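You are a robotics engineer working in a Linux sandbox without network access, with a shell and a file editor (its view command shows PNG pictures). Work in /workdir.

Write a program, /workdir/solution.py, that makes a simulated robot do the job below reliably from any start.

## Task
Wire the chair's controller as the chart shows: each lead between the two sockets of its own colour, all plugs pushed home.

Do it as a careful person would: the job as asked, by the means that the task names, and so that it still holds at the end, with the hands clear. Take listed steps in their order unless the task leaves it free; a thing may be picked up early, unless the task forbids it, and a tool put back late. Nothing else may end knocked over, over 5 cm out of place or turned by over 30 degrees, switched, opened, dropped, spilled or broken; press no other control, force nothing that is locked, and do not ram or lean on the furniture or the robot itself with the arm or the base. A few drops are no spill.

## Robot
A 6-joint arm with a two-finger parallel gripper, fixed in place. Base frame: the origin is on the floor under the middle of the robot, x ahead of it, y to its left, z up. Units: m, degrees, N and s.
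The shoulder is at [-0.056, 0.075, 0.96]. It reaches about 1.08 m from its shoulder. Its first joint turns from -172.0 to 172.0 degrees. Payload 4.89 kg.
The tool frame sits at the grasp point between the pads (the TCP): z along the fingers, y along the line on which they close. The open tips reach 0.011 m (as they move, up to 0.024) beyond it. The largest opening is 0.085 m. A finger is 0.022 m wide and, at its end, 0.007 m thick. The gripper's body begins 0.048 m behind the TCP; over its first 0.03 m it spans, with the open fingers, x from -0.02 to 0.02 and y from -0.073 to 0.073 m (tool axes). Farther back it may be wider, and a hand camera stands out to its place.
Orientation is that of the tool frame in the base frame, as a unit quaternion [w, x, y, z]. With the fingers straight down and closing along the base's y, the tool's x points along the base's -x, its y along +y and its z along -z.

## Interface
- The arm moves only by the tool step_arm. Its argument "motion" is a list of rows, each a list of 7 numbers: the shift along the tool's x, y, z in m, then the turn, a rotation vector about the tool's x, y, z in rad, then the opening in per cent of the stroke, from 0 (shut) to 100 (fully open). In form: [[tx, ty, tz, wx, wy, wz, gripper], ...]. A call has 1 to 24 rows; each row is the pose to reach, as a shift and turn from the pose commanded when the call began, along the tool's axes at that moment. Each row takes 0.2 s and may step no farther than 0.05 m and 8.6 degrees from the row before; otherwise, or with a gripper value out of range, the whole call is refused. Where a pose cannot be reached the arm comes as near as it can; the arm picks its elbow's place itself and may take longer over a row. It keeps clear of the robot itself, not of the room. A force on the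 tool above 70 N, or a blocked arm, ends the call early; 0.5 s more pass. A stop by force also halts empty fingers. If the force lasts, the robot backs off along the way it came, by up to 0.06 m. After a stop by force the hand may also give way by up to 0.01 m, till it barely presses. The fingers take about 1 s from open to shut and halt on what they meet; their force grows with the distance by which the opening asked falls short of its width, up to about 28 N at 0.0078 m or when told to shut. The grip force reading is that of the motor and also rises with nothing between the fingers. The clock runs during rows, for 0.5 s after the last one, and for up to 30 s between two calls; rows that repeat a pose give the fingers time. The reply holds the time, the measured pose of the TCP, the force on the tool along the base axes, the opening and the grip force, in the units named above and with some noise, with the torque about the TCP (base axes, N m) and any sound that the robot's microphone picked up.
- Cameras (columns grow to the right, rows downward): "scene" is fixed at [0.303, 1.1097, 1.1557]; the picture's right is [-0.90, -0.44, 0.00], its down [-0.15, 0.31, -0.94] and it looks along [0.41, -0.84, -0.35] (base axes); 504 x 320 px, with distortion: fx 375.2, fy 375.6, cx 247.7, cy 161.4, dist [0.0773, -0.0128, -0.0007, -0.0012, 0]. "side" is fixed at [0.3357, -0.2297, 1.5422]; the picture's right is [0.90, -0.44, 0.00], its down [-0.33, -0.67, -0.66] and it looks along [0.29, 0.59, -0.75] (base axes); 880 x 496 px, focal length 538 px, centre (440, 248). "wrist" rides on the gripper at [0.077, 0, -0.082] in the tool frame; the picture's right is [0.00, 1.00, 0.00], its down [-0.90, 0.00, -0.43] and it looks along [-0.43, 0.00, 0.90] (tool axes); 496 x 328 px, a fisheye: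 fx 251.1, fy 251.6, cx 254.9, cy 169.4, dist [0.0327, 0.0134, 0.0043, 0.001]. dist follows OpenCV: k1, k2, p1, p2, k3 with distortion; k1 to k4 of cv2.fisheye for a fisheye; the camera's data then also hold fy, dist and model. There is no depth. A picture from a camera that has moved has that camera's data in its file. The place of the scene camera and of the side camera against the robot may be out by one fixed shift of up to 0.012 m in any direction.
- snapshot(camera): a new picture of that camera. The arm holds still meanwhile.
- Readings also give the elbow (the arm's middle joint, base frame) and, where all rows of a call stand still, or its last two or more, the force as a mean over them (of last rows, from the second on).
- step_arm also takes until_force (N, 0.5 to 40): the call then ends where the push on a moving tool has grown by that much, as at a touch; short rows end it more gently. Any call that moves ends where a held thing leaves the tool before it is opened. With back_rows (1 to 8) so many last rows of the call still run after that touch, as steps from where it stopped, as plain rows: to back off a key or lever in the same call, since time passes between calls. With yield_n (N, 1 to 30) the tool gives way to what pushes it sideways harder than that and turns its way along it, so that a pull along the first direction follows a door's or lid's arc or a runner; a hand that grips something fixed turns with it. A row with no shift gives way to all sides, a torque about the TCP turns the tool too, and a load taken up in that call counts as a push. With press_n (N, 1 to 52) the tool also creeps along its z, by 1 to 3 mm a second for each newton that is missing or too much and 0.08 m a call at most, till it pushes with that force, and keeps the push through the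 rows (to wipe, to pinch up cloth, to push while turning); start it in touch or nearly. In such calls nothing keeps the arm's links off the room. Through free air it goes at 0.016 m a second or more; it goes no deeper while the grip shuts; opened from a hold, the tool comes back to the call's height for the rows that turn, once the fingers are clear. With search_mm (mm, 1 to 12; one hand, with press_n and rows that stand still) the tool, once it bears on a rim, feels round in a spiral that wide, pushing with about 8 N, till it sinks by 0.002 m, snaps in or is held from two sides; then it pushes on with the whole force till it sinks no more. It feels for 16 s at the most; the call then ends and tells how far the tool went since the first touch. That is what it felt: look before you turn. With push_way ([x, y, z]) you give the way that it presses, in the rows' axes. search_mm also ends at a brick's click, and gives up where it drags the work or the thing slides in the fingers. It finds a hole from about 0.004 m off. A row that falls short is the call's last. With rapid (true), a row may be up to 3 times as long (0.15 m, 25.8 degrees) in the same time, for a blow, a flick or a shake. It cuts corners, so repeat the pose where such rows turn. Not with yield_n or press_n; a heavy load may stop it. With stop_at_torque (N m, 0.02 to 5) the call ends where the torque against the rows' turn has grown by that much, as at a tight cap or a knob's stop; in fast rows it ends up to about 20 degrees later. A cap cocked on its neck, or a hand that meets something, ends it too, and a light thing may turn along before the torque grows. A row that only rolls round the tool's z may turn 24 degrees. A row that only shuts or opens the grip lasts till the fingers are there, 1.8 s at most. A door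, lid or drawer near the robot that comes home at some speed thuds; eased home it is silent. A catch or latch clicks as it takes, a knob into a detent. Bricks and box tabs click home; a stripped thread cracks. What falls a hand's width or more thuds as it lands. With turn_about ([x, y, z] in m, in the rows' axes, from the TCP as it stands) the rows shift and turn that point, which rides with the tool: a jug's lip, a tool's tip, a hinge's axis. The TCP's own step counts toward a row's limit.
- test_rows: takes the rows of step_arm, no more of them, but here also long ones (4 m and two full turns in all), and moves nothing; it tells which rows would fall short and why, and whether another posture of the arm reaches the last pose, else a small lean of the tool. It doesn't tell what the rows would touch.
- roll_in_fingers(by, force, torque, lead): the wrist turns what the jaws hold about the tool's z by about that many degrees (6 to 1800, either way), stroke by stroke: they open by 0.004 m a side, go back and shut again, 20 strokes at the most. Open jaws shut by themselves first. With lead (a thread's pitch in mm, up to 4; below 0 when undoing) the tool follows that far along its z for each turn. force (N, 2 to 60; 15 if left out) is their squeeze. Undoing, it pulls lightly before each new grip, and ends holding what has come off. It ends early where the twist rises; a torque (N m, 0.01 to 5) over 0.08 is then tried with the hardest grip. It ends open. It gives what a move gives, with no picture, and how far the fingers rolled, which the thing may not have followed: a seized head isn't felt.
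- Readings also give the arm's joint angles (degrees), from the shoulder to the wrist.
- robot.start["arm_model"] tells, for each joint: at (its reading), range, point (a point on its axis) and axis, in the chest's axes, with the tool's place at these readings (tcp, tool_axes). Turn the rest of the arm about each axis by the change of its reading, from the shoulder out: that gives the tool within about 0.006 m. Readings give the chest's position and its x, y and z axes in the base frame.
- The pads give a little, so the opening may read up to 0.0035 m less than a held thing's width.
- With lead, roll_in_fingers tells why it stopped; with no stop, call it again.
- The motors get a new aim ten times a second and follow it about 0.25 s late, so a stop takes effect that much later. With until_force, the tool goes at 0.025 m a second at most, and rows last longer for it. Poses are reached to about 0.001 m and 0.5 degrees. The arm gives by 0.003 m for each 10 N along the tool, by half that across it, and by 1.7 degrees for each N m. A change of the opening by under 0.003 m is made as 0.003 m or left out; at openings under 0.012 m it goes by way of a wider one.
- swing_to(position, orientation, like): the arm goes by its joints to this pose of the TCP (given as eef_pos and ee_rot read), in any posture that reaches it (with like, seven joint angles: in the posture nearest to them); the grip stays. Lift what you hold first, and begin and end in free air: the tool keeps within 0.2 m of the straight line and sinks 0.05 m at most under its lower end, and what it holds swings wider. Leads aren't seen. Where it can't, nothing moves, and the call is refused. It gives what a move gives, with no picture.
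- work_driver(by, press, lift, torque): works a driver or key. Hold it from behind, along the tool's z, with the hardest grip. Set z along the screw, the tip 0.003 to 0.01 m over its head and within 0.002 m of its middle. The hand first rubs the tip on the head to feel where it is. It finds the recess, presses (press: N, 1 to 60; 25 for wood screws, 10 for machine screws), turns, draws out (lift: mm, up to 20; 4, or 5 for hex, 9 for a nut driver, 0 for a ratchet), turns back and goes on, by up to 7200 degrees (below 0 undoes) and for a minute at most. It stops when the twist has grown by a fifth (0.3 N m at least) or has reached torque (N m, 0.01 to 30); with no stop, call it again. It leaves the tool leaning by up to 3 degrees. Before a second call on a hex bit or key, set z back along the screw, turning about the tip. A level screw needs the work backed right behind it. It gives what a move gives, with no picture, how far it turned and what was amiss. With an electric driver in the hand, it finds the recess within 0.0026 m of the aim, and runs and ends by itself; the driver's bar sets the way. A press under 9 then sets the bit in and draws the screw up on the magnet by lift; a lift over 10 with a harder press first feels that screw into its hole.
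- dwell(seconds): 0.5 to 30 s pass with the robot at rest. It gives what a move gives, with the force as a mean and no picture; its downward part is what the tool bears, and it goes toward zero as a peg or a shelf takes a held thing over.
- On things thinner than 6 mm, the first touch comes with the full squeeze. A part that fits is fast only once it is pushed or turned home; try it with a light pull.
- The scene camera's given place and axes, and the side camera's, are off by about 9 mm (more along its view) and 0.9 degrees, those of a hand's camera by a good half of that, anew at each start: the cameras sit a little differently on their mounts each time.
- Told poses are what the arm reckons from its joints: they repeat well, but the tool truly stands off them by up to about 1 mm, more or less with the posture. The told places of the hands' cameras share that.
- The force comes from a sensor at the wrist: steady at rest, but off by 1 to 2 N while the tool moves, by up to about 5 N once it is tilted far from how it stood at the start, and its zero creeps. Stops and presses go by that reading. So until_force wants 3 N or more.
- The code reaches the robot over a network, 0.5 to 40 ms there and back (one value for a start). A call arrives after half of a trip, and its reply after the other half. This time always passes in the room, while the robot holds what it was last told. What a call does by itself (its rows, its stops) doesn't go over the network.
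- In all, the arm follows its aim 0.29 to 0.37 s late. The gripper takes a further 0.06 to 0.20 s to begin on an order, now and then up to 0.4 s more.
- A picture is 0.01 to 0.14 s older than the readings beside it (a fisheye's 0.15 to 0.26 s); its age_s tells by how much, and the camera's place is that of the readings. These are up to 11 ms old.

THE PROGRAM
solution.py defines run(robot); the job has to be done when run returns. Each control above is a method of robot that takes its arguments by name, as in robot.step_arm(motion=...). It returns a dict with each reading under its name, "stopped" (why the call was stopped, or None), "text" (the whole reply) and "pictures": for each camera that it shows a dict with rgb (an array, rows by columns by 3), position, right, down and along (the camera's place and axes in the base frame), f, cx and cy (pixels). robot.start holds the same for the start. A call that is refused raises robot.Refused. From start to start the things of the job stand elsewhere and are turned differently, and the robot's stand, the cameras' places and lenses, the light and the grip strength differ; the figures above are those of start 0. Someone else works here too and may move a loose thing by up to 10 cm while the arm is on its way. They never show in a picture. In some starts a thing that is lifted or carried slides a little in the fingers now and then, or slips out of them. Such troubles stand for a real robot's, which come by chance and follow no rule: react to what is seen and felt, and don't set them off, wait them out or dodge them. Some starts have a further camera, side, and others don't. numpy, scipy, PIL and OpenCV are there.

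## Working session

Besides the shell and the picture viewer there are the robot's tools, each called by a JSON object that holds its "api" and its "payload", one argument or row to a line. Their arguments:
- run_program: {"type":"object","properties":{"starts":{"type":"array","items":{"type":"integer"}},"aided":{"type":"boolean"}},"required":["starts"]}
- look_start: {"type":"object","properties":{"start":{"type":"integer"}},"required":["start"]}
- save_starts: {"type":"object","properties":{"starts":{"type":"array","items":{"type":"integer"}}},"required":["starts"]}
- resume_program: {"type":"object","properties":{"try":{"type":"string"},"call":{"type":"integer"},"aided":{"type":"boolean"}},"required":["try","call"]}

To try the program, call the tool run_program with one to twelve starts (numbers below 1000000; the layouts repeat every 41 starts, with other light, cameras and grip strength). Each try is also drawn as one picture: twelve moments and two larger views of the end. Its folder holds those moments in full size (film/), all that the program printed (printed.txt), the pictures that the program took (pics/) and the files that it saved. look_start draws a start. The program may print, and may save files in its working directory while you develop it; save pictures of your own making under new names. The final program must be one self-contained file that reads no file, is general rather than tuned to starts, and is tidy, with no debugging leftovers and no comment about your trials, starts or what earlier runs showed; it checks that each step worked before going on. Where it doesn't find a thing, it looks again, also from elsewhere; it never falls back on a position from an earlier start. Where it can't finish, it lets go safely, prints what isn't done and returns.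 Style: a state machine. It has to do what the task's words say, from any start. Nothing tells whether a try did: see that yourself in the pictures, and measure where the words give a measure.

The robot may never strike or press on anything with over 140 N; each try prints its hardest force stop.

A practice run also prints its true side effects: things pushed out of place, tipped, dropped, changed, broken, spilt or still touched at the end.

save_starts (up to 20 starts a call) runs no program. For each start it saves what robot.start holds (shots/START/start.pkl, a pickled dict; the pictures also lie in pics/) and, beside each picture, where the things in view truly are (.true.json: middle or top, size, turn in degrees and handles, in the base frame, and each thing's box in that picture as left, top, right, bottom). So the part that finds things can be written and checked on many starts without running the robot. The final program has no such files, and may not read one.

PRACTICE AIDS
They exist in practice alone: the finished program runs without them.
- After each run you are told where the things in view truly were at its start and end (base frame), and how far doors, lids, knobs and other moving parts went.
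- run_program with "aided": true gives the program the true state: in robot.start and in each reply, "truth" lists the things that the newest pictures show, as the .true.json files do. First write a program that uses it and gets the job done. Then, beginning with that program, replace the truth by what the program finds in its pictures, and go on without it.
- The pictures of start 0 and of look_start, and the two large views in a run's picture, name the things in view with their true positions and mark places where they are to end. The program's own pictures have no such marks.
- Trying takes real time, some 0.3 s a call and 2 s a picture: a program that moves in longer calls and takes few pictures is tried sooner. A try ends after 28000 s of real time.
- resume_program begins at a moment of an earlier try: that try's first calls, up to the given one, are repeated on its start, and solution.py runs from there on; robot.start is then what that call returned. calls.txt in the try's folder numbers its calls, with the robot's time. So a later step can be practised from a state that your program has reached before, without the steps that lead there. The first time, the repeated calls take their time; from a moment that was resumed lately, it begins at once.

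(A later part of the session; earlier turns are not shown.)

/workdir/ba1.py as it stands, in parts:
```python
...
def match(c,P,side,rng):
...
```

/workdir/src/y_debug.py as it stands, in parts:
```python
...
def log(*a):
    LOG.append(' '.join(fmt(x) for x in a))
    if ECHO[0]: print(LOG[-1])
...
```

{"api": "run_program", "payload": {
  "starts": [74,115,425,431,433,429,428,410],
  "aided": true
}}

```text
start 74: the program ran to its end; ended at 1176 s after 768 calls; force stops 0; side effects: none; picture: runs/045_start74/film.png
truly, at the start (base frame, m): red lead middle [0.633, 0.356, 0.748]; red plug middle [0.753, 0.298, 0.747], turned -73.0 degrees; red plug middle [0.723, 0.397, 0.747], turned -73.0 degrees; blue lead middle [0.562, 0.461, 0.744]; blue plug middle [0.659, 0.367, 0.748], turned -112.0 degrees; blue plug middle [0.693, 0.466, 0.747], turned -111.0 degrees; yellow lead middle [0.662, 0.191, 0.743]; yellow plug middle [0.786, 0.237, 0.747], turned -93.0 degrees; yellow plug middle [0.781, 0.133, 0.747], turned -93.0 degrees; green lead middle [0.561, 0.098, 0.743]; green plug middle [0.651, 0.197, 0.747], turned -66.0 degrees; green plug middle [0.693, 0.1, 0.747], turned -66.0 degrees; white lead middle [0.69, -0.245, 0.743]; white plug middle [0.766, -0.136, 0.747], turned -58.0 degrees; white plug middle [0.821, -0.224, 0.747], turned -58.0 degrees
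truly, at the end (base frame, m): red lead middle [0.754, 0.378, 0.763]; red plug middle [0.85, 0.284, 0.782], turned -90.0 degrees; red plug middle [0.85, 0.395, 0.782], turned -90.0 degrees; blue lead middle [0.755, 0.389, 0.767]; blue plug middle [0.85, 0.242, 0.782], turned -90.0 degrees; blue plug middle [0.85, 0.535, 0.782], turned -90.0 degrees; yellow lead middle [0.731, 0.097, 0.761]; yellow plug middle [0.85, 0.158, 0.782], turned -90.0 degrees; yellow plug middle [0.85, 0.035, 0.782], turned -90.0 degrees; green lead middle [0.747, 0.07, 0.767]; green plug middle [0.85, -0.058, 0.782], turned -90.0 degrees; green plug middle [0.85, 0.2, 0.782], turned 90.0 degrees; white lead middle [0.756, 0.0, 0.771]; white plug middle [0.85, 0.116, 0.782], turned -90.0 degrees; white plug middle [0.85, -0.15, 0.782], turned -90.0 degrees; limit switch middle [1.056, 0.702, 0.753], turned -90.0 degrees
A green plug is not home.
A green plug is not where it was seen.
A green plug was put down, to be taken afresh.
A white plug may have come loose.
A white plug is not home.
A green plug was put down, to be taken afresh.
A white plug may have come loose.
A white plug is not home.
A green plug lay awkwardly and had to be moved by its cord.
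A green plug is not home.
A yellow plug may have come loose.
A yellow plug is not home.
A white plug may have come loose.
A white plug is not home.
All leads are wired.
14 1176

start 115: the program ran to its end; ended at 695 s after 440 calls; force stops 0; side effects: none; picture: runs/045_start115/film.png
truly, at the start (base frame, m): red lead middle [0.633, 0.356, 0.748]; red plug middle [0.753, 0.298, 0.747], turned -73.0 degrees; red plug middle [0.723, 0.397, 0.747], turned -73.0 degrees; blue lead middle [0.562, 0.461, 0.744]; blue plug middle [0.659, 0.367, 0.748], turned -112.0 degrees; blue plug middle [0.693, 0.466, 0.747], turned -111.0 degrees; yellow lead middle [0.662, 0.192, 0.743]; yellow plug middle [0.786, 0.238, 0.747], turned -93.0 degrees; yellow plug middle [0.781, 0.134, 0.747], turned -93.0 degrees; green lead middle [0.561, 0.099, 0.743]; green plug middle [0.651, 0.197, 0.747], turned -66.0 degrees; green plug middle [0.693, 0.1, 0.747], turned -66.0 degrees; white lead middle [0.69, -0.244, 0.743]; white plug middle [0.766, -0.135, 0.747], turned -58.0 degrees; white plug middle [0.821, -0.223, 0.747], turned -58.0 degrees
truly, at the end (base frame, m): red lead middle [0.754, 0.379, 0.764]; red plug middle [0.85, 0.285, 0.782], turned -90.0 degrees; red plug middle [0.85, 0.396, 0.782], turned -90.0 degrees; blue lead middle [0.755, 0.389, 0.768]; blue plug middle [0.85, 0.243, 0.782], turned -90.0 degrees; blue plug middle [0.85, 0.536, 0.782], turned -90.0 degrees; yellow lead middle [0.744, 0.064, 0.761]; yellow plug middle [0.85, 0.158, 0.782], turned -89.0 degrees; yellow plug middle [0.85, 0.035, 0.782], turned -90.0 degrees; green lead middle [0.747, 0.072, 0.762]; green plug middle [0.85, 0.2, 0.783], turned -90.0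 degrees; green plug middle [0.85, -0.058, 0.782], turned -90.0 degrees; white lead middle [0.748, -0.016, 0.765]; white plug middle [0.85, 0.116, 0.782], turned -90.0 degrees; white plug middle [0.85, -0.15, 0.782], turned -90.0 degrees; limit switch middle [1.056, 0.702, 0.753], turned -90.0 degrees
A yellow plug may have come loose.
A yellow plug is not home.
All leads are wired.
2 695

start 425: the program ran to its end; ended at 632 s after 421 calls; force stops 0; side effects: none; picture: runs/045_start425/film.png
truly, at the start (base frame, m): red lead middle [0.536, 0.362, 0.743]; red plug middle [0.653, 0.299, 0.747], turned -95.0 degrees; red plug middle [0.662, 0.403, 0.747], turned -95.0 degrees; blue lead middle [0.572, 0.512, 0.743]; blue plug middle [0.687, 0.446, 0.747], turned -97.0 degrees; blue plug middle [0.7, 0.549, 0.747], turned -97.0 degrees; yellow lead middle [0.609, 0.192, 0.745]; yellow plug middle [0.713, 0.277, 0.747], turned -66.0 degrees; yellow plug middle [0.736, 0.187, 0.747], turned -73.0 degrees; green lead middle [0.632, 0.092, 0.743]; green plug middle [0.762, 0.089, 0.747], turned -115.0 degrees; green plug middle [0.723, -0.005, 0.747], turned -112.0 degrees; white lead middle [0.515, 0.003, 0.743]; white plug middle [0.638, 0.054, 0.747], turned -88.0 degrees; white plug middle [0.635, -0.051, 0.747], turned -92.0 degrees
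truly, at the end (base frame, m): red lead middle [0.68, 0.338, 0.762]; red plug middle [0.8, 0.284, 0.782], turned -90.0 degrees; red plug middle [0.8, 0.395, 0.782], turned -90.0 degrees; blue lead middle [0.704, 0.389, 0.772]; blue plug middle [0.8, 0.243, 0.782], turned -91.0 degrees; blue plug middle [0.8, 0.535, 0.782], turned -90.0 degrees; yellow lead middle [0.681, 0.096, 0.762]; yellow plug middle [0.8, 0.158, 0.782], turned -90.0 degrees; yellow plug middle [0.8, 0.035, 0.782], turned -90.0 degrees; green lead middle [0.701, 0.058, 0.764]; green plug middle [0.8, 0.2, 0.782], turned -90.0 degrees; green plug middle [0.8, -0.058, 0.782], turned -90.0 degrees; white lead middle [0.7, -0.004, 0.764]; white plug middle [0.799, 0.117, 0.782], turned -91.0 degrees; white plug middle [0.8, -0.149, 0.782], turned -91.0 degrees; limit switch middle [1.006, 0.702, 0.753], turned -90.0 degrees
All leads are wired.
0 632

start 431: the program ran to its end; ended at 619 s after 407 calls; force stops 0; side effects: none; picture: runs/045_start431/film.png
truly, at the start (base frame, m): red lead middle [0.625, 0.505, 0.745]; red plug middle [0.71, 0.408, 0.747], turned -118.0 degrees; red plug middle [0.759, 0.5, 0.747], turned -118.0 degrees; blue lead middle [0.498, 0.56, 0.742]; blue plug middle [0.603, 0.479, 0.747], turned -105.0 degrees; blue plug middle [0.629, 0.58, 0.747], turned -105.0 degrees; yellow lead middle [0.619, 0.303, 0.743]; yellow plug middle [0.75, 0.328, 0.747], turned -102.0 degrees; yellow plug middle [0.727, 0.226, 0.747], turned -102.0 degrees; green lead middle [0.604, 0.147, 0.743]; green plug middle [0.732, 0.182, 0.747], turned -98.0 degrees; green plug middle [0.718, 0.079, 0.747], turned -95.0 degrees; white lead middle [0.552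, 0.054, 0.745]; white plug middle [0.666, 0.125, 0.747], turned -82.0 degrees; white plug middle [0.68, 0.02, 0.747], turned -82.0 degrees
truly, at the end (base frame, m): red lead middle [0.682, 0.434, 0.762]; red plug middle [0.8, 0.384, 0.782], turned -90.0 degrees; red plug middle [0.8, 0.495, 0.782], turned -90.0 degrees; blue lead middle [0.704, 0.489, 0.772]; blue plug middle [0.8, 0.342, 0.782], turned -90.0 degrees; blue plug middle [0.8, 0.635, 0.782], turned -89.0 degrees; yellow lead middle [0.681, 0.197, 0.761]; yellow plug middle [0.8, 0.258, 0.782], turned -90.0 degrees; yellow plug middle [0.8, 0.135, 0.782], turned -90.0 degrees; green lead middle [0.7, 0.158, 0.766]; green plug middle [0.8, 0.3, 0.782], turned -90.0 degrees; green plug middle [0.8, 0.042, 0.782], turned -90.0 degrees; white lead middle [0.699, 0.096, 0.767]; white plug middle [0.8, 0.216, 0.782], turned -90.0 degrees; white plug middle [0.8, -0.05, 0.782], turned -91.0 degrees; limit switch middle [1.006, 0.802, 0.753], turned -90.0 degrees
All leads are wired.
0 619

start 433: the program ran to its end; ended at 666 s after 437 calls; force stops 0; side effects: none; picture: runs/045_start433/film.png
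truly, at the start (base frame, m): red lead middle [0.588, 0.401, 0.745]; red plug middle [0.72, 0.407, 0.747], turned -67.0 degrees; red plug middle [0.678, 0.499, 0.747], turned -65.0 degrees; blue lead middle [0.613, 0.644, 0.743]; blue plug middle [0.743, 0.672, 0.747], turned -54.0 degrees; blue plug middle [0.682, 0.757, 0.747], turned -54.0 degrees; yellow lead middle [0.619, 0.333, 0.743]; yellow plug middle [0.751, 0.338, 0.747], turned -111.0 degrees; yellow plug middle [0.713, 0.241, 0.747], turned -111.0 degrees; green lead middle [0.481, 0.357, 0.741]; green plug middle [0.604, 0.41, 0.748], turned -89.0 degrees; green plug middle [0.6, 0.304, 0.747], turned -90.0 degrees; white lead middle [0.597, 0.05, 0.743]; white plug middle [0.699, 0.135, 0.747], turned -73.0 degrees; white plug middle [0.729, 0.035, 0.747], turned -73.0 degrees
truly, at the end (base frame, m): red lead middle [0.681, 0.532, 0.761]; red plug middle [0.8, 0.484, 0.782], turned -90.0 degrees; red plug middle [0.8, 0.595, 0.782], turned -90.0 degrees; blue lead middle [0.703, 0.589, 0.77]; blue plug middle [0.8, 0.443, 0.782], turned -91.0 degrees; blue plug middle [0.8, 0.735, 0.782], turned -90.0 degrees; yellow lead middle [0.681, 0.302, 0.761]; yellow plug middle [0.8, 0.359, 0.782], turned -90.0 degrees; yellow plug middle [0.8, 0.235, 0.782], turned -90.0 degrees; green lead middle [0.695, 0.272, 0.769]; green plug middle [0.8, 0.4, 0.783], turned -90.0 degrees; green plug middle [0.8, 0.142, 0.782], turned -90.0 degrees; white lead middle [0.697, 0.184, 0.766]; white plug middle [0.8, 0.316, 0.782], turned -89.0 degrees; white plug middle [0.8, 0.05, 0.782], turned -90.0 degrees; parts bin middle [1.08, 0.9, 0.782], turned -92.0 degrees
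A blue plug is not home.
All leads are wired.
1 666

start 429: the program ran to its end; ended at 672 s after 462 calls; force stops 0; side effects: none; picture: runs/045_start429/film.png
truly, at the start (base frame, m): red lead middle [0.679, 0.467, 0.743]; red plug middle [0.805, 0.426, 0.747], turned -85.0 degrees; red plug middle [0.797, 0.529, 0.747], turned -85.0 degrees; blue lead middle [0.526, 0.506, 0.74]; blue plug middle [0.656, 0.477, 0.747], turned -80.0 degrees; blue plug middle [0.636, 0.58, 0.747], turned -80.0 degrees; yellow lead middle [0.632, 0.298, 0.743]; yellow plug middle [0.755, 0.347, 0.747], turned -92.0 degrees; yellow plug middle [0.752, 0.243, 0.747], turned -92.0 degrees; green lead middle [0.691, 0.137, 0.743]; green plug middle [0.814, 0.187, 0.747], turned -91.0 degrees; green plug middle [0.812, 0.083, 0.747], turned -91.0 degrees; white lead middle [0.591, 0.021, 0.744]; white plug middle [0.691, 0.107, 0.747], turned -71.0 degrees; white plug middle [0.723, 0.011, 0.747], turned -71.0 degrees
truly, at the end (base frame, m): red lead middle [0.73, 0.436, 0.762]; red plug middle [0.85, 0.384, 0.782], turned -90.0 degrees; red plug middle [0.85, 0.495, 0.782], turned -90.0 degrees; blue lead middle [0.753, 0.489, 0.772]; blue plug middle [0.85, 0.342, 0.782], turned -91.0 degrees; blue plug middle [0.85, 0.635, 0.782], turned -89.0 degrees; yellow lead middle [0.731, 0.195, 0.762]; yellow plug middle [0.85, 0.258, 0.782], turned -90.0 degrees; yellow plug middle [0.85, 0.135, 0.782], turned -90.0 degrees; green lead middle [0.745, 0.172, 0.765]; green plug middle [0.85, 0.3, 0.782], turned -89.0 degrees; green plug middle [0.85, 0.042, 0.782], turned -91.0 degrees; white lead middle [0.748, 0.084, 0.764]; white plug middle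 [0.85, 0.216, 0.782], turned -90.0 degrees; white plug middle [0.85, -0.05, 0.782], turned -91.0 degrees; parts bin middle [1.13, 0.8, 0.782], turned -92.0 degrees
A white plug was missed by the fingers.
A yellow plug may have come loose.
A yellow plug is not home.
All leads are wired.
3 672

start 428: the program ran to its end; ended at 795 s after 528 calls; force stops 0; side effects: none; picture: runs/045_start428/film.png
truly, at the start (base frame, m): red lead middle [0.595, 0.319, 0.743]; red plug middle [0.709, 0.247, 0.747], turned -98.0 degrees; red plug middle [0.723, 0.35, 0.747], turned -98.0 degrees; blue lead middle [0.637, 0.592, 0.743]; blue plug middle [0.738, 0.507, 0.747], turned -107.0 degrees; blue plug middle [0.769, 0.606, 0.747], turned -107.0 degrees; yellow lead middle [0.582, 0.229, 0.745]; yellow plug middle [0.687, 0.304, 0.747], turned -83.0 degrees; yellow plug middle [0.717, 0.196, 0.747], turned -80.0 degrees; green lead middle [0.569, 0.092, 0.746]; green plug middle [0.618, 0.225, 0.747], turned -38.0 degrees; green plug middle [0.673, 0.146, 0.748], turned -32.0 degrees; white lead middle [0.573, 0.049, 0.743]; white plug middle [0.705, 0.068, 0.747], turned -104.0 degrees; white plug middle [0.677, -0.031, 0.747], turned -105.0 degrees
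truly, at the end (base frame, m): red lead middle [0.68, 0.387, 0.761]; red plug middle [0.8, 0.335, 0.782], turned -90.0 degrees; red plug middle [0.8, 0.445, 0.782], turned -90.0 degrees; blue lead middle [0.704, 0.439, 0.771]; blue plug middle [0.8, 0.293, 0.782], turned -90.0 degrees; blue plug middle [0.8, 0.586, 0.782], turned -90.0 degrees; yellow lead middle [0.691, 0.118, 0.763]; yellow plug middle [0.8, 0.208, 0.783], turned -90.0 degrees; yellow plug middle [0.8, 0.085, 0.782], turned -89.0 degrees; green lead middle [0.695, 0.123, 0.767]; green plug middle [0.8, 0.25, 0.783], turned -90.0 degrees; green plug middle [0.8, -0.007, 0.782], turned -91.0 degrees; white lead middle [0.698, 0.033, 0.761]; white plug middle [0.8, 0.166, 0.782], turned -89.0 degrees; white plug middle [0.8, -0.099, 0.782], turned -91.0 degrees; parts bin middle [1.08, 0.75, 0.782], turned -92.0 degrees
A green plug is not where it was seen.
A green plug is not where it was seen.
A green plug lay awkwardly and had to be moved by its cord.
A yellow plug may have come loose.
A yellow plug is not home.
All leads are wired.
5 795

start 410: the program ran to its end; ended at 629 s after 401 calls; force stops 0; side effects: none; picture: runs/045_start410/film.png
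truly, at the start (base frame, m): red lead middle [0.615, 0.517, 0.743]; red plug middle [0.73, 0.45, 0.747], turned -97.0 degrees; red plug middle [0.743, 0.553, 0.747], turned -97.0 degrees; blue lead middle [0.519, 0.631, 0.743]; blue plug middle [0.646, 0.595, 0.747], turned -83.0 degrees; blue plug middle [0.633, 0.698, 0.747], turned -83.0 degrees; yellow lead middle [0.648, 0.329, 0.743]; yellow plug middle [0.771, 0.377, 0.747], turned -92.0 degrees; yellow plug middle [0.768, 0.273, 0.747], turned -92.0 degrees; green lead middle [0.587, 0.201, 0.743]; green plug middle [0.706, 0.258, 0.747], turned -88.0 degrees; green plug middle [0.711, 0.154, 0.747], turned -88.0 degrees; white lead middle [0.548, 0.052, 0.743]; white plug middle [0.681, 0.059, 0.747], turned -110.0 degrees; white plug middle [0.645, -0.039, 0.747], turned -110.0 degrees
truly, at the end (base frame, m): red lead middle [0.68, 0.487, 0.761]; red plug middle [0.8, 0.434, 0.782], turned -90.0 degrees; red plug middle [0.8, 0.545, 0.782], turned -90.0 degrees; blue lead middle [0.704, 0.538, 0.771]; blue plug middle [0.8, 0.392, 0.782], turned -90.0 degrees; blue plug middle [0.8, 0.685, 0.782], turned -90.0 degrees; yellow lead middle [0.681, 0.246, 0.761]; yellow plug middle [0.8, 0.308, 0.782], turned -90.0 degrees; yellow plug middle [0.8, 0.185, 0.782], turned -90.0 degrees; green lead middle [0.696, 0.222, 0.765]; green plug middle [0.8, 0.35, 0.782], turned -90.0 degrees; green plug middle [0.8, 0.092, 0.782], turned -90.0 degrees; white lead middle [0.697, 0.134, 0.768]; white plug middle [0.8, 0.266, 0.782], turned -90.0 degrees; white plug middle [0.8, 0.0, 0.782], turned -90.0 degrees; parts bin middle [1.08, 0.85, 0.782], turned -92.0 degrees
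All leads are wired.
0 629
```

```bash
cd /workdir && cat > t32.py <<'EOF'
# history of the across gaps for each socket; * marks a look right after a push
import re,glob,sys,numpy as np
F=[];G=[]
for d in sorted(glob.glob('runs/'+sys.argv[1]+'*')):
    L=open(d+'/log.txt').read().split('\n'); H={}; fresh=False; sk=0
    for l in L:
        if l.startswith('STATE') and l.split()[1] in('release','press'): fresh=True
        m=re.match(r"\s+# seat (\w+) \(([\d.]+), 'gap', ([-\d.]+), ([-\d.]+), 'err",l)
        if m: sk=float(m.group(4))
        m=re.match(r"\s+# across (\w+) \(([\d.]+), 'gap', ([-\d.]+), ([-\d.]+), '(?:err \[ *([-\d.]+))?.* ([-\d.]+)$",l)
        if m:
            g=float(m.group(3)); e=float(m.group(5) or 'nan'); k=(m.group(1),m.group(6))
            H.setdefault(k,[]).append((g,g+e,fresh,sk,float(m.group(2)))); fresh=False
        elif '# across' in l: print(d,l); fresh=False
    print(d,'first gaps',[h[0][0] for k,h in sorted(H.items(),key=lambda x:float(x[0][1]))],'min score',min(x[4] for h in H.values() for x in h))
    for k,h in H.items():
        if max(x[0] for x in h)-min(x[0] for x in h)>0.45 or sum(x[2] for x in h)>1 or max(x[1] for x in h)-min(x[1] for x in h)>0.5:
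            print('    ',k,' '.join('%s%.2f(%.0f|%.1f)'%('*'*x[2],x[0],x[1]-h[0][1],x[3]) for x in h))
EOF
python3 t32.py 045; grep -n 'FAIL' runs/045_start74/log.txt
```

```text
runs/045_start115 first gaps [-0.36, -0.48, 0.07, 0.59, 0.4, 0.41, 0.66, 0.38, 0.4, 0.71] min score 0.89
     ('yellow', '0.036') *0.07(0|-0.1) 1.89(2|4.4) 1.61(2|4.7) *0.31(0|-0.1) 0.20(0|-0.3)
runs/045_start410 first gaps [-0.16, 0.04, 0.12, 0.21, 0.4, 0.03, 0.33, 0.32, 0.12, 0.34] min score 0.92
     ('red', '0.434') *0.32(0|-0.4) -0.25(-0|0.1)
runs/045_start425 first gaps [0.57, 0.46, 0.03, 0.26, -0.01, 0.08, 0.11, 0.05, 0.11, -0.07] min score 0.78
     ('white', '0.115') *0.26(0|-0.4) 0.56(1|-1.0)
runs/045_start428 first gaps [1.0, 0.66, -0.1, -0.55, -0.39, 0.1, -0.3, -0.43, -0.33, -0.0] min score 0.64
     ('white', '0.166') *-0.55(0|-0.1) -0.14(0|0.6) -0.09(0|0.5)
     ('yellow', '0.085') *-0.10(0|-0.2) -0.44(-0|0.8) 0.10(0|1.1)
     ('yellow', '0.208') *-0.39(0|-0.3) 2.18(2|-0.3) 2.13(2|-0.5) *-0.06(0|0.0) 0.09(0|0.1)
     ('blue', '0.585') *-0.00(0|-0.1) -0.87(0|0.6)
runs/045_start429 first gaps [0.76, 0.38, 0.39, 0.36, 0.27, 0.04, 0.16, -0.05, -0.04, 0.4] min score 0.65
     ('yellow', '0.135') *0.39(0|0.0) 0.82(0|2.4) 0.56(-0|2.4) *0.32(0|0.4) 0.37(-0|0.3)
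runs/045_start431 first gaps [0.14, -0.16, -0.16, -0.04, -0.02, -0.15, 0.05, 0.02, 0.19, 0.21] min score 0.64
runs/045_start433 first gaps [-0.34, -0.13, -0.02, 0.15, -0.33, 0.27, 0.03, 0.07, 0.08, 0.62] min score 0.6
     ('blue', '0.736') *0.62(0|2.8) *0.20(-1|0.8) 0.25(-1|0.9)
runs/045_start74 first gaps [-0.88, -0.01, 0.33, 0.48, 0.2, 0.25, 0.0, 0.43, 0.5, 0.29] min score 0.69
     ('yellow', '0.036') *0.33(0|0.1) 1.17(1|-0.6) 1.11(1|-0.9) *1.03(0|0.1) 0.58(-0|-0.1) 0.62(-0|0.3)
     ('white', '0.117') *0.48(0|-0.2) 2.35(2|0.5) 2.36(2|0.7) *0.46(-0|0.1) 0.30(-0|-0.2)
     ('white', '-0.149') *-0.88(0|0.1) *0.92(1|-5.4) 0.95(1|-5.7) *-0.35(-0|-0.0) 1.16(2|-4.1) 1.20(2|-7.3) *-0.61(-0|-0.3) -0.60(-0|-0.4) -0.24(-0|-0.3) -0.37(0|-0.1)
     ('green', '0.201') *0.25(0|-0.0) 0.51(1|-0.3)
658:  # FAIL inspect green
679:  # FAIL hover green
729:  # FAIL put_down green
739:  # FAIL check_all white
747:  # FAIL inspect white
809:  # FAIL put_down green
819:  # FAIL check_all white
827:  # FAIL inspect white
910:  # FAIL hoist green
1057:  # FAIL inspect green
1146:  # FAIL check_all yellow
1154:  # FAIL inspect yellow
1202:  # FAIL check_all white
1210:  # FAIL inspect white
```

```bash
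cd /workdir && grep -n 'chosen\|FAIL\|pop\|# grasp\|# hover\|way\|back out\|# pull\|STATE put_down\|STATE regrip\|probe\|push gap\|stopped\|until_force.: 4.5} \[' runs/045_start74/log.txt | cut -c1-230 | sed -n '45,140p'
```

```text
494:  # probe gap 1.7566 False
497:  # push gap -0.293 True [-25.8  -2.8   3.7]
525:  # chosen white ('[ 0.8195 -0.2045  0.7459]', -58) to [ 0.8596 -0.1492  0.7813]
530:  # hover (0.84, '[ 0.8197 -0.2038  0.7462]', 'roll', -1, 'err [-0.3 -0.1 -0.8][-0.8  0.   0.1]')
531:  # grasp (np.float64(1.0), {'cant': 0, 'slant': 0.0, 'along': -0.009, 'lean': 44, 'yaw': 0, 'roll': 0, 'low': 0.05, 'high': 0.0})
552:    mv 320 t 497.3 [0.8234, -0.15, 0.8004] err [-3.6 -0.1  0.5] [-0.1  0.   0. ] F [ 7.1 -2.4 -1.9] w 0.0201 {'until_force': 12} ['heard: snap', "stopped in row 3: the force on the tool changed by as much as was asked; the com
553:  # probe gap 1.6204 True
556:  # push gap -0.1089 True [-24.7   0.4   0.5]
583:  # chosen green ('[0.6933 0.1005 0.7458]', 25) to [ 0.8596 -0.0571  0.7813]
588:  # hover (0.76, '[0.6929 0.1012 0.7461]', 'roll', 0, 'err [ 0.4  1.2 -0.9][ 0.2  0.1 -0.5]')
589:  # grasp (np.float64(1.29), {'cant': 0, 'slant': 0.0, 'along': -0.005, 'lean': 44, 'yaw': 0, 'roll': 0, 'low': 0.0, 'high': 0.04})
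608:    mv 353 t 551.9 [0.8178, -0.0583, 0.7996] err [-10.4  -0.2  -0. ] [-0.2  0.2 -0.1] F [-2.3 -0.4 -0.6] w 0.0201 {'until_force': 12} ["stopped in row 3: the force on the tool changed by as much as was asked; the commanded pos
609:  # probe gap 8.4507 False
612:  # push gap -1.7861 False [-27.8  -3.4  -0.7]
624:  # probe gap 0.7256 False
627:  # push gap -5.6501 False [-25.2  -1.6  -3.2]
639:  # probe gap -1.6992 False
642:  # push gap -4.4063 False [-21.4  -1.1  -0.2]
658:  # FAIL inspect green
673:  # chosen green ('[ 0.8275 -0.0223  0.7458]', -25) to [ 0.8596 -0.0571  0.7813]
678:  # hover (0.59, '[ 0.835  -0.0263  0.746 ]', 'roll', 0, 'err [11.7  1.  -3.1][ -0.9 -12.9   7.6]')
679:  # FAIL hover green
694:  # chosen green ('[0.77   0.0818 0.7459]', -21) to [0.8596 0.2008 0.7813]
699:  # hover (0.72, '[0.7718 0.081  0.7458]', 'roll', 0, 'err [ 2.1  0.5 -1.9][ 0.3 -4.4  0.7]')
700:  # grasp (np.float64(4.5), {'cant': 0, 'slant': 0.0, 'along': -0.005, 'lean': 20, 'yaw': 0, 'roll': 0, 'low': 0.0, 'high': 1.71})
701:  # way in 3 (np.float64(0.6000000000000001), array([ 0.02906328, -0.00743813,  0.001     ]))
715:  # back out
721:    mv 416 t 630.4 [0.801, 0.1606, 0.825] err [ -7.6 -40.2  -0.2] [ 0.2  1.4 -4.7] F [-0.1 -3.7 -1.3] w 0.0201 {'until_force': 4.5} ["stopped in row 3: the force on the tool changed by as much as was asked; the commanded pose 
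723:STATE put_down 630.4
729:  # FAIL put_down green
739:  # FAIL check_all white
747:  # FAIL inspect white
748:STATE regrip 654.2
756:  # push gap -1.3638 False [-28.7  -2.6   4.2]
783:  # chosen green ('[0.7938 0.0739 0.7458]', -35) to [0.8596 0.2008 0.7813]
788:  # hover (0.97, '[0.7938 0.0734 0.7457]', 'roll', -1, 'err [ 1.3 -0.  -2.1][-0.6 -1.4 -0.2]')
789:  # grasp (np.float64(0.0), {'cant': 0, 'slant': 0.0, 'along': -0.005, 'lean': 20, 'yaw': 0, 'roll': 0, 'low': 0.0, 'high': 0.0})
801:    mv 465 t 709.9 [0.7995, 0.162, 0.8242] err [-1.4 -8.2 -1.4] [-0.2  0.1 -1.7] F [ 0.9 -4.4 -1.5] w 0.0201 {'until_force': 4.5} ["stopped in row 3: the force on the tool changed by as much as was asked; the commanded pose no
802:STATE put_down 709.9
809:  # FAIL put_down green
819:  # FAIL check_all white
827:  # FAIL inspect white
828:STATE regrip 734.3
836:  # push gap -2.4071 False [-29.1  -0.8   5.9]
883:  # chosen green ('[0.7884 0.0767 0.7461]', -50) to [0.8596 0.2008 0.7813]
888:  # hover (0.87, '[0.7887 0.0756 0.746 ]', 'roll', 0, 'err [ 1.3  0.2 -2.8][ 0.3 -6.1 -0.3]')
889:  # grasp (np.float64(0.0), {'cant': 0, 'slant': 0.0, 'along': -0.005, 'lean': 20, 'yaw': 0, 'roll': 0, 'low': 0.0, 'high': 0.0})
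892:  # pull 1.2363 {'k': 10, 'lean': 10, 'back': 0, 'z': 0.016, 'cords': 0.24, 'between': 0.001}
893:  # way out [-0.0547  0.0933  0.      0.    ] 7.3144
910:  # FAIL hoist green
925:  # chosen green ('[0.7358 0.1519 0.746 ]', -57) to [ 0.8596 -0.0571  0.7813]
930:  # hover (0.75, '[0.7329 0.1581 0.758 ]', 'roll', 10, 'err [-0.1 -0.  -1. ][10.  -0.  -0.5]')
931:  # grasp (np.float64(2.92), {'cant': 0, 'slant': 0.0, 'along': -0.013, 'lean': 20, 'yaw': 0, 'roll': 10, 'low': 1.12, 'high': 0.08})
940:  # back out
955:    mv 566 t 871.9 [0.8259, -0.058, 0.8034] err [-7.7  0.  -0.1] [-0.2  0.5  0. ] F [ 2.3 -0.9 -0.9] w 0.0201 {'until_force': 12} ["stopped in row 3: the force on the tool changed by as much as was asked; the commanded pose no
956:  # probe gap 5.9524 False
959:  # push gap -0.8145 True [-28.6   0.2   5.8]
985:  # chosen green ('[ 0.8226 -0.0088  0.7459]', -36) to [0.8596 0.2008 0.7813]
990:  # hover (0.95, '[ 0.8225 -0.0102  0.7457]', 'roll', 1, 'err [-0.8 -0.6 -3.5][-27.3   2.  177.5]')
991:  # grasp (np.float64(0.9), {'cant': 0, 'slant': 0.0, 'along': -0.009, 'lean': 41, 'yaw': 0, 'roll': 0, 'low': 0.0, 'high': 0.0})
1010:    mv 599 t 925.5 [0.8153, 0.1997, 0.797] err [-11.6  -0.4  -0.5] [-0.1  0.2  0. ] F [-1.4 -0.8 -0.4] w 0.0201 {'until_force': 12} ["stopped in row 3: the force on the tool changed by as much as was asked; the commanded pose
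1011:  # probe gap 9.6927 False
1022:    mv 604 t 929.7 [0.8136, 0.1997, 0.797] err [-9.8 -0.  -0.4] [-0.3 -0.1 -0. ] F [-1.5 -1.1 -0.1] w 0.0201 {'until_force': 12} ["stopped in row 2: the force on the tool changed by as much as was asked; the commanded pose no
1023:  # probe gap 7.7411 False
1026:  # push gap -1.0377 False [-28.9  -1.8  -3. ]
1038:  # probe gap 0.7927 False
1041:  # push gap -5.496 False [-24.3  -3.4  -2.6]
1057:  # FAIL inspect green
1071:  # chosen green ('[0.8343 0.1997 0.7459]', 28) to [0.8596 0.2008 0.7813]
1076:  # hover (0.94, '[0.8337 0.2015 0.7459]', 'roll', 0, 'err [-1.  -1.  -2.2][-18.    0.7 178.8]')
1077:  # grasp (np.float64(7.49), {'cant': 0, 'slant': 0.0, 'along': -0.009, 'lean': 20, 'yaw': 0, 'roll': -10, 'low': 0.41, 'high': 0.64})
1078:  # way in 7 (np.float64(1.7816653826391968), array([-0.05356831,  0.00744555,  0.015     ]))
1092:  # back out
1109:    mv 656 t 995.8 [0.8273, 0.2013, 0.8068] err [-7.8 -0.3 -0.7] [-0.1  0.8 -0. ] F [-0.5  0.7  0. ] w 0.0208 {'until_force': 12} ["stopped in row 3: the force on the tool changed by as much as was asked; the commanded pose n
1110:  # probe gap 6.1324 False
1113:  # push gap -2.58 True [-25.5  -1.9   4.4]
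1146:  # FAIL check_all yellow
1154:  # FAIL inspect yellow
1155:STATE regrip 1033.9
1163:  # push gap -1.8493 False [-28.7  -4.6   4.6]
1202:  # FAIL check_all white
1210:  # FAIL inspect white
1211:STATE regrip 1088.2
1219:  # push gap -1.799 False [-30.   -5.3   2.1]
```

```bash
cd /workdir && sed -n '596,657p;1000,1056p' runs/045_start74/log.txt | grep -v '^STATE' | sed 's/\["stopped in row.*/STOP/' | cut -c1-200
```

```text
    look 108 grip call 346
    mv 347 t 537.7 [0.6658, 0.0928, 0.8245] err [-0.3  0.5 -0.8] [-0.  0. -0.] F [-0.8 -1.5 -1.2] w 0.0201 {'until_force': 4.5} 
    mv 348 t 542.4 [0.7333, 0.0172, 0.8248] err [ 0.  -0.6 -0.1] [0.1 0.2 0.1] F [-1.8 -1.4 -0.6] w 0.0201 {'until_force': 4.5} 
    mv 349 t 547.1 [0.7998, -0.0576, 0.8262] err [-1.  -0.5  0.9] [ 0.1 -0.  -0.5] F [-1.7 -1.1 -0.7] w 0.0201 {'until_force': 4.5} 
    mv 350 t 549. [0.8117, -0.0574, 0.7997] err [-0.1 -0.3 -0.6] [0.1 0.1 0.1] F [-1.5 -0.8 -0.3] w 0.0201 {'until_force': 4.5} 
    look 109 held call 351
  # in hand 0.7876 [ 0.1392  1.0336 -2.0821] [0.0653 7.1089 0.0387] err [ 0.6  0.7 -3.4][0.2 7.2 0.1]
  # slant 0
    mv 352 t 550.5 [0.8117, -0.0576, 0.7997] err [0.5 0.5 0.1] [-0.3 -0.2  0. ] F [-1.7 -1.   0. ] w 0.0201  
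    mv 353 t 551.9 [0.8178, -0.0583, 0.7996] err [-10.4  -0.2  -0. ] [-0.2  0.2 -0.1] F [-2.3 -0.4 -0.6] w 0.0201 {'until_force': 12} STOP
  # probe gap 8.4507 False
    mv 354 t 553.5 [0.8284, -0.0592, 0.7978] err [-8.9 -0.9 -1.8] [-0.   1.1 -0.3] F [-27.8  -3.4  -0.7] w 0.0201 {'until_force': 32} 
  # push gap -1.7861 False [-27.8  -3.4  -0.7]
    look 110 nosnap call 355
    mv 356 t 555.2 [0.8187, -0.0582, 0.7992] err [9.1 1.  1.4] [ 0.  -1.1  0.3] F [-0.6 -1.6 -0.5] w 0.0201 {'until_force': 22} 
  # withdrawn 7.5507
    look 111 held call 357
  # in hand 0.8524 [-2.1421  0.9904 -0.9878] [-0.1358 -0.2164 -0.1781] err [ 8.1  0.6 -5.5][-0.5  9.  -0.3]
  # slant 0
    mv 358 t 556.8 [0.8135, -0.0584, 0.8003] err [ 0.1 -0.2 -0.4] [ 0.2 -0.2  0.1] F [-0.8 -1.1 -0.3] w 0.0201  
    mv 359 t 558.3 [0.8278, -0.0581, 0.8007] err [-2.6  0.1  0. ] [-0.4  0.4  0.1] F [-8.8 -0.8 -0.2] w 0.0201 {'until_force': 12} 
  # probe gap 0.7256 False
    mv 360 t 559.7 [0.8344, -0.0588, 0.7988] err [-5.1 -0.7 -1.9] [ 0.1  0.7 -0.2] F [-25.2  -1.6  -3.2] w 0.0201 {'until_force': 32} 
  # push gap -5.6501 False [-25.2  -1.6  -3.2]
    look 112 nosnap call 361
    mv 362 t 561.5 [0.8195, -0.0583, 0.8004] err [7.8 0.5 1.6] [-0.  -1.1  0.1] F [-0.8 -0.9 -0.7] w 0.0201 {'until_force': 22} 
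  # withdrawn 8.8666
    look 113 held call 363
  # in hand 0.7794 [-0.8539  2.1832 -2.393 ] [ 0.0083  1.0754 -0.0694] err [12.1  1.9 -9.3][-0.2 14.   0.1]
  # slant 0
    mv 364 t 563.1 [0.8139, -0.0592, 0.8023] err [ 0.1  0.1 -0.4] [ 0.3  0.4 -0.1] F [-1.1 -1.3 -0.3] w 0.0201  
    mv 365 t 564.7 [0.8306, -0.0592, 0.803] err [-0.2  0.1  0.3] [-0.2  0.1 -0.2] F [-0.9 -1.2 -0.5] w 0.0201 {'until_force': 12} 
  # probe gap -1.6992 False
    mv 366 t 566. [0.8335, -0.0592, 0.8027] err [-6.4  0.  -0.3] [ 0.   0.5 -0. ] F [-21.4  -1.1  -0.2] w 0.0201 {'until_force': 32} 
  # push gap -4.4063 False [-21.4  -1.1  -0.2]
    mv 367 t 567.3 [0.8334, -0.0593, 0.8025] err [ 3.  -0.1 -0.2] [-0.  -0.3  0.1] F [-11.5  -0.4  -0.5] w 0.0201  
    mv 368 t 569.2 [0.8334, -0.0593, 0.8026] err [0.  0.  0.1] [ 0.  -0.  -0.1] F [-0.9 -1.6  0.3] w 0.03  
    mv 369 t 570.3 [0.829, -0.0594, 0.8028] err [ 3.6 -0.1  0.2] [ 0.2 -0.5  0.1] F [-1.1 -1.4 -0.1] w 0.03  
    mv 370 t 572. [0.8288, -0.0592, 0.853] err [-0.2  0.2  0.2] [ 0.1  0.2 -0.1] F [-1.6 -1.3 -0.2] w 0.03  
    mv 371 t 574.1 [0.8244, -0.0576, 0.8562] err [-0.2 -0.5 -0.1] [-0.4 -0.1  0.2] F [ 0.1 -1.  -0.1] w 0.0502  
    look 114 seat call 372
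  # seat green None -0.057
    mv 373 t 576. [0.8293, -0.0742, 0.8564] err [0.  0.4 0.1] [-0.  -0.   0.1] F [-0.5 -0.2 -0.6] w 0.0502  
    look 115 seat call 374
  # seat green None -0.057
    mv 375 t 578.8 [0.8295, -0.0397, 0.8558] err [ 0.2 -0.1 -0.5] [ 0.2 -0.2 -0.2] F [0.1 0.  0.3] w 0.0502  
    look 116 seat call 376
  # seat green None -0.057
    mv 593 t 911.5 [0.7964, 0.0006, 0.8257] err [ 0.3 -0.4 -1. ] [-0. -0.  0.] F [ 0.8 -0.4 -0.3] w 0.0201 {'until_force': 4.5} 
    mv 594 t 916.2 [0.7964, 0.1007, 0.8249] err [-0.6 -0.   0.2] [0.3 0.3 0.2] F [-0.2 -1.2 -0.5] w 0.0201 {'until_force': 4.5} 
    mv 595 t 921. [0.7978, 0.2013, 0.823] err [ 0.2  0.5 -0.7] [-0.3 -0.3  0. ] F [ 0.1 -1.8 -0.9] w 0.0201 {'until_force': 4.5} 
    mv 596 t 922.7 [0.8083, 0.2005, 0.7992] err [-0.3 -0.3  0.5] [ 0.1  0.  -0.1] F [-0.3 -1.8 -0.2] w 0.0201 {'until_force': 4.5} 
    look 187 held call 597
  # in hand 0.738 [0.032  0.698  0.2036] [0.017  2.2017 0.0715] err [ 0.6 -1.2 -2. ][   0.4   -0.3 -180. ]
  # slant 0
    mv 598 t 924.3 [0.8104, 0.1997, 0.7977] err [ 0.5 -0.4  0.2] [-0.3  0.2 -0. ] F [-0.5 -1.7 -0.2] w 0.0201  
    mv 599 t 925.5 [0.8153, 0.1997, 0.797] err [-11.6  -0.4  -0.5] [-0.1  0.2  0. ] F [-1.4 -0.8 -0.4] w 0.0201 {'until_force': 12} STOP
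  # probe gap 9.6927 False
    look 188 nosnap call 600
    mv 601 t 926.9 [0.8078, 0.2, 0.7968] err [-0.2  0.3 -0.2] [0. 0. 0.] F [-0.4 -1.4 -0.4] w 0.0201 {'until_force': 22} 
  # withdrawn 17.1928
    look 189 held call 602
  # in hand 0.6972 [ 1.762   1.0182 -2.6289] [-0.0196  5.8274 -0.0616] err [-1.7 -1.  -5. ][ -0.1  -0.2 179.9]
  # slant 0
    mv 603 t 928.4 [0.8061, 0.1999, 0.7975] err [-0.3  0.2  0.1] [0.2 0.1 0. ] F [-0.6 -1.  -0.6] w 0.0201  
    mv 604 t 929.7 [0.8136, 0.1997, 0.797] err [-9.8 -0.  -0.4] [-0.3 -0.1 -0. ] F [-1.5 -1.1 -0.1] w 0.0201 {'until_force': 12} STOP
  # probe gap 7.7411 False
    mv 605 t 931.3 [0.8227, 0.2001, 0.795] err [-9.6  0.4 -2. ] [-0.   1.1 -0. ] F [-28.9  -1.8  -3. ] w 0.0201 {'until_force': 32} 
  # push gap -1.0377 False [-28.9  -1.8  -3. ]
    look 190 nosnap call 606
    mv 607 t 933. [0.8145, 0.1996, 0.7972] err [ 9.8 -0.5  2.2] [-0.1 -1.1 -0. ] F [ 0.  -1.6 -0.3] w 0.0201 {'until_force': 22} 
  # withdrawn 6.8402
    look 191 held call 608
  # in hand 0.5117 [-1.7201  0.8856 -1.0141] [-0.0225 -6.9082 -0.0414] err [-10.6  -0.4  -2.2][ 43.6  -0.6 174.5]
  # slant 0
    mv 609 t 934.5 [0.8102, 0.1998, 0.8011] err [-0.2 -0.1 -0.3] [ 0.2  0.  -0.1] F [-0.1 -1.3 -0.6] w 0.0201  
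    mv 610 t 936.1 [0.8247, 0.1998, 0.8015] err [-2.7 -0.1  0.1] [ 0.2  0.4 -0.1] F [-8.5 -1.8 -0.5] w 0.0201 {'until_force': 12} 
  # probe gap 0.7927 False
    mv 611 t 937.5 [0.8313, 0.2, 0.7982] err [-5.2  0.2 -3.3] [-0.2  0.9 -0.1] F [-24.3  -3.4  -2.6] w 0.0201 {'until_force': 32} 
  # push gap -5.496 False [-24.3  -3.4  -2.6]
    mv 612 t 938.8 [0.8314, 0.1999, 0.7989] err [ 3.7 -0.1  0.7] [ 0.1 -0.4  0. ] F [-13.8  -1.5  -3.4] w 0.0201  
    mv 613 t 941.5 [0.8313, 0.1999, 0.7994] err [-0.1  0.   0.5] [-0.  -0.   0.1] F [-0.4 -0.6  0. ] w 0.03  
    mv 614 t 942.6 [0.8275, 0.2003, 0.8019] err [4.2 0.4 2.5] [-0.1 -0.7 -0. ] F [-0.8 -0.5 -0.3] w 0.03  
    mv 615 t 944.3 [0.8276, 0.2004, 0.8516] err [ 0.1  0.1 -0.3] [0.  0.1 0. ] F [-0.6 -1.2 -0.7] w 0.03  
    mv 616 t 946.2 [0.8243, 0.2003, 0.8563] err [-0.3 -0.5  0. ] [-0.  -0.3  0. ] F [ 0.5 -0.3  0.5] w 0.0502  
    look 192 seat call 617
  # seat green None 0.201
    mv 618 t 948.1 [0.8294, 0.1833, 0.8561] err [ 0.1  0.  -0.2] [-0.1 -0.3  0.1] F [ 0.  -0.2 -0.2] w 0.0502  
    look 193 seat call 619
  # seat green None 0.201
    mv 620 t 950.9 [0.8294, 0.2183, 0.8568] err [0.1 0.  0.5] [ 0.1  0.3 -0.1] F [ 0.5 -0.1  0.1] w 0.0502  
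    look 194 seat call 621
  # seat green None 0.201
```

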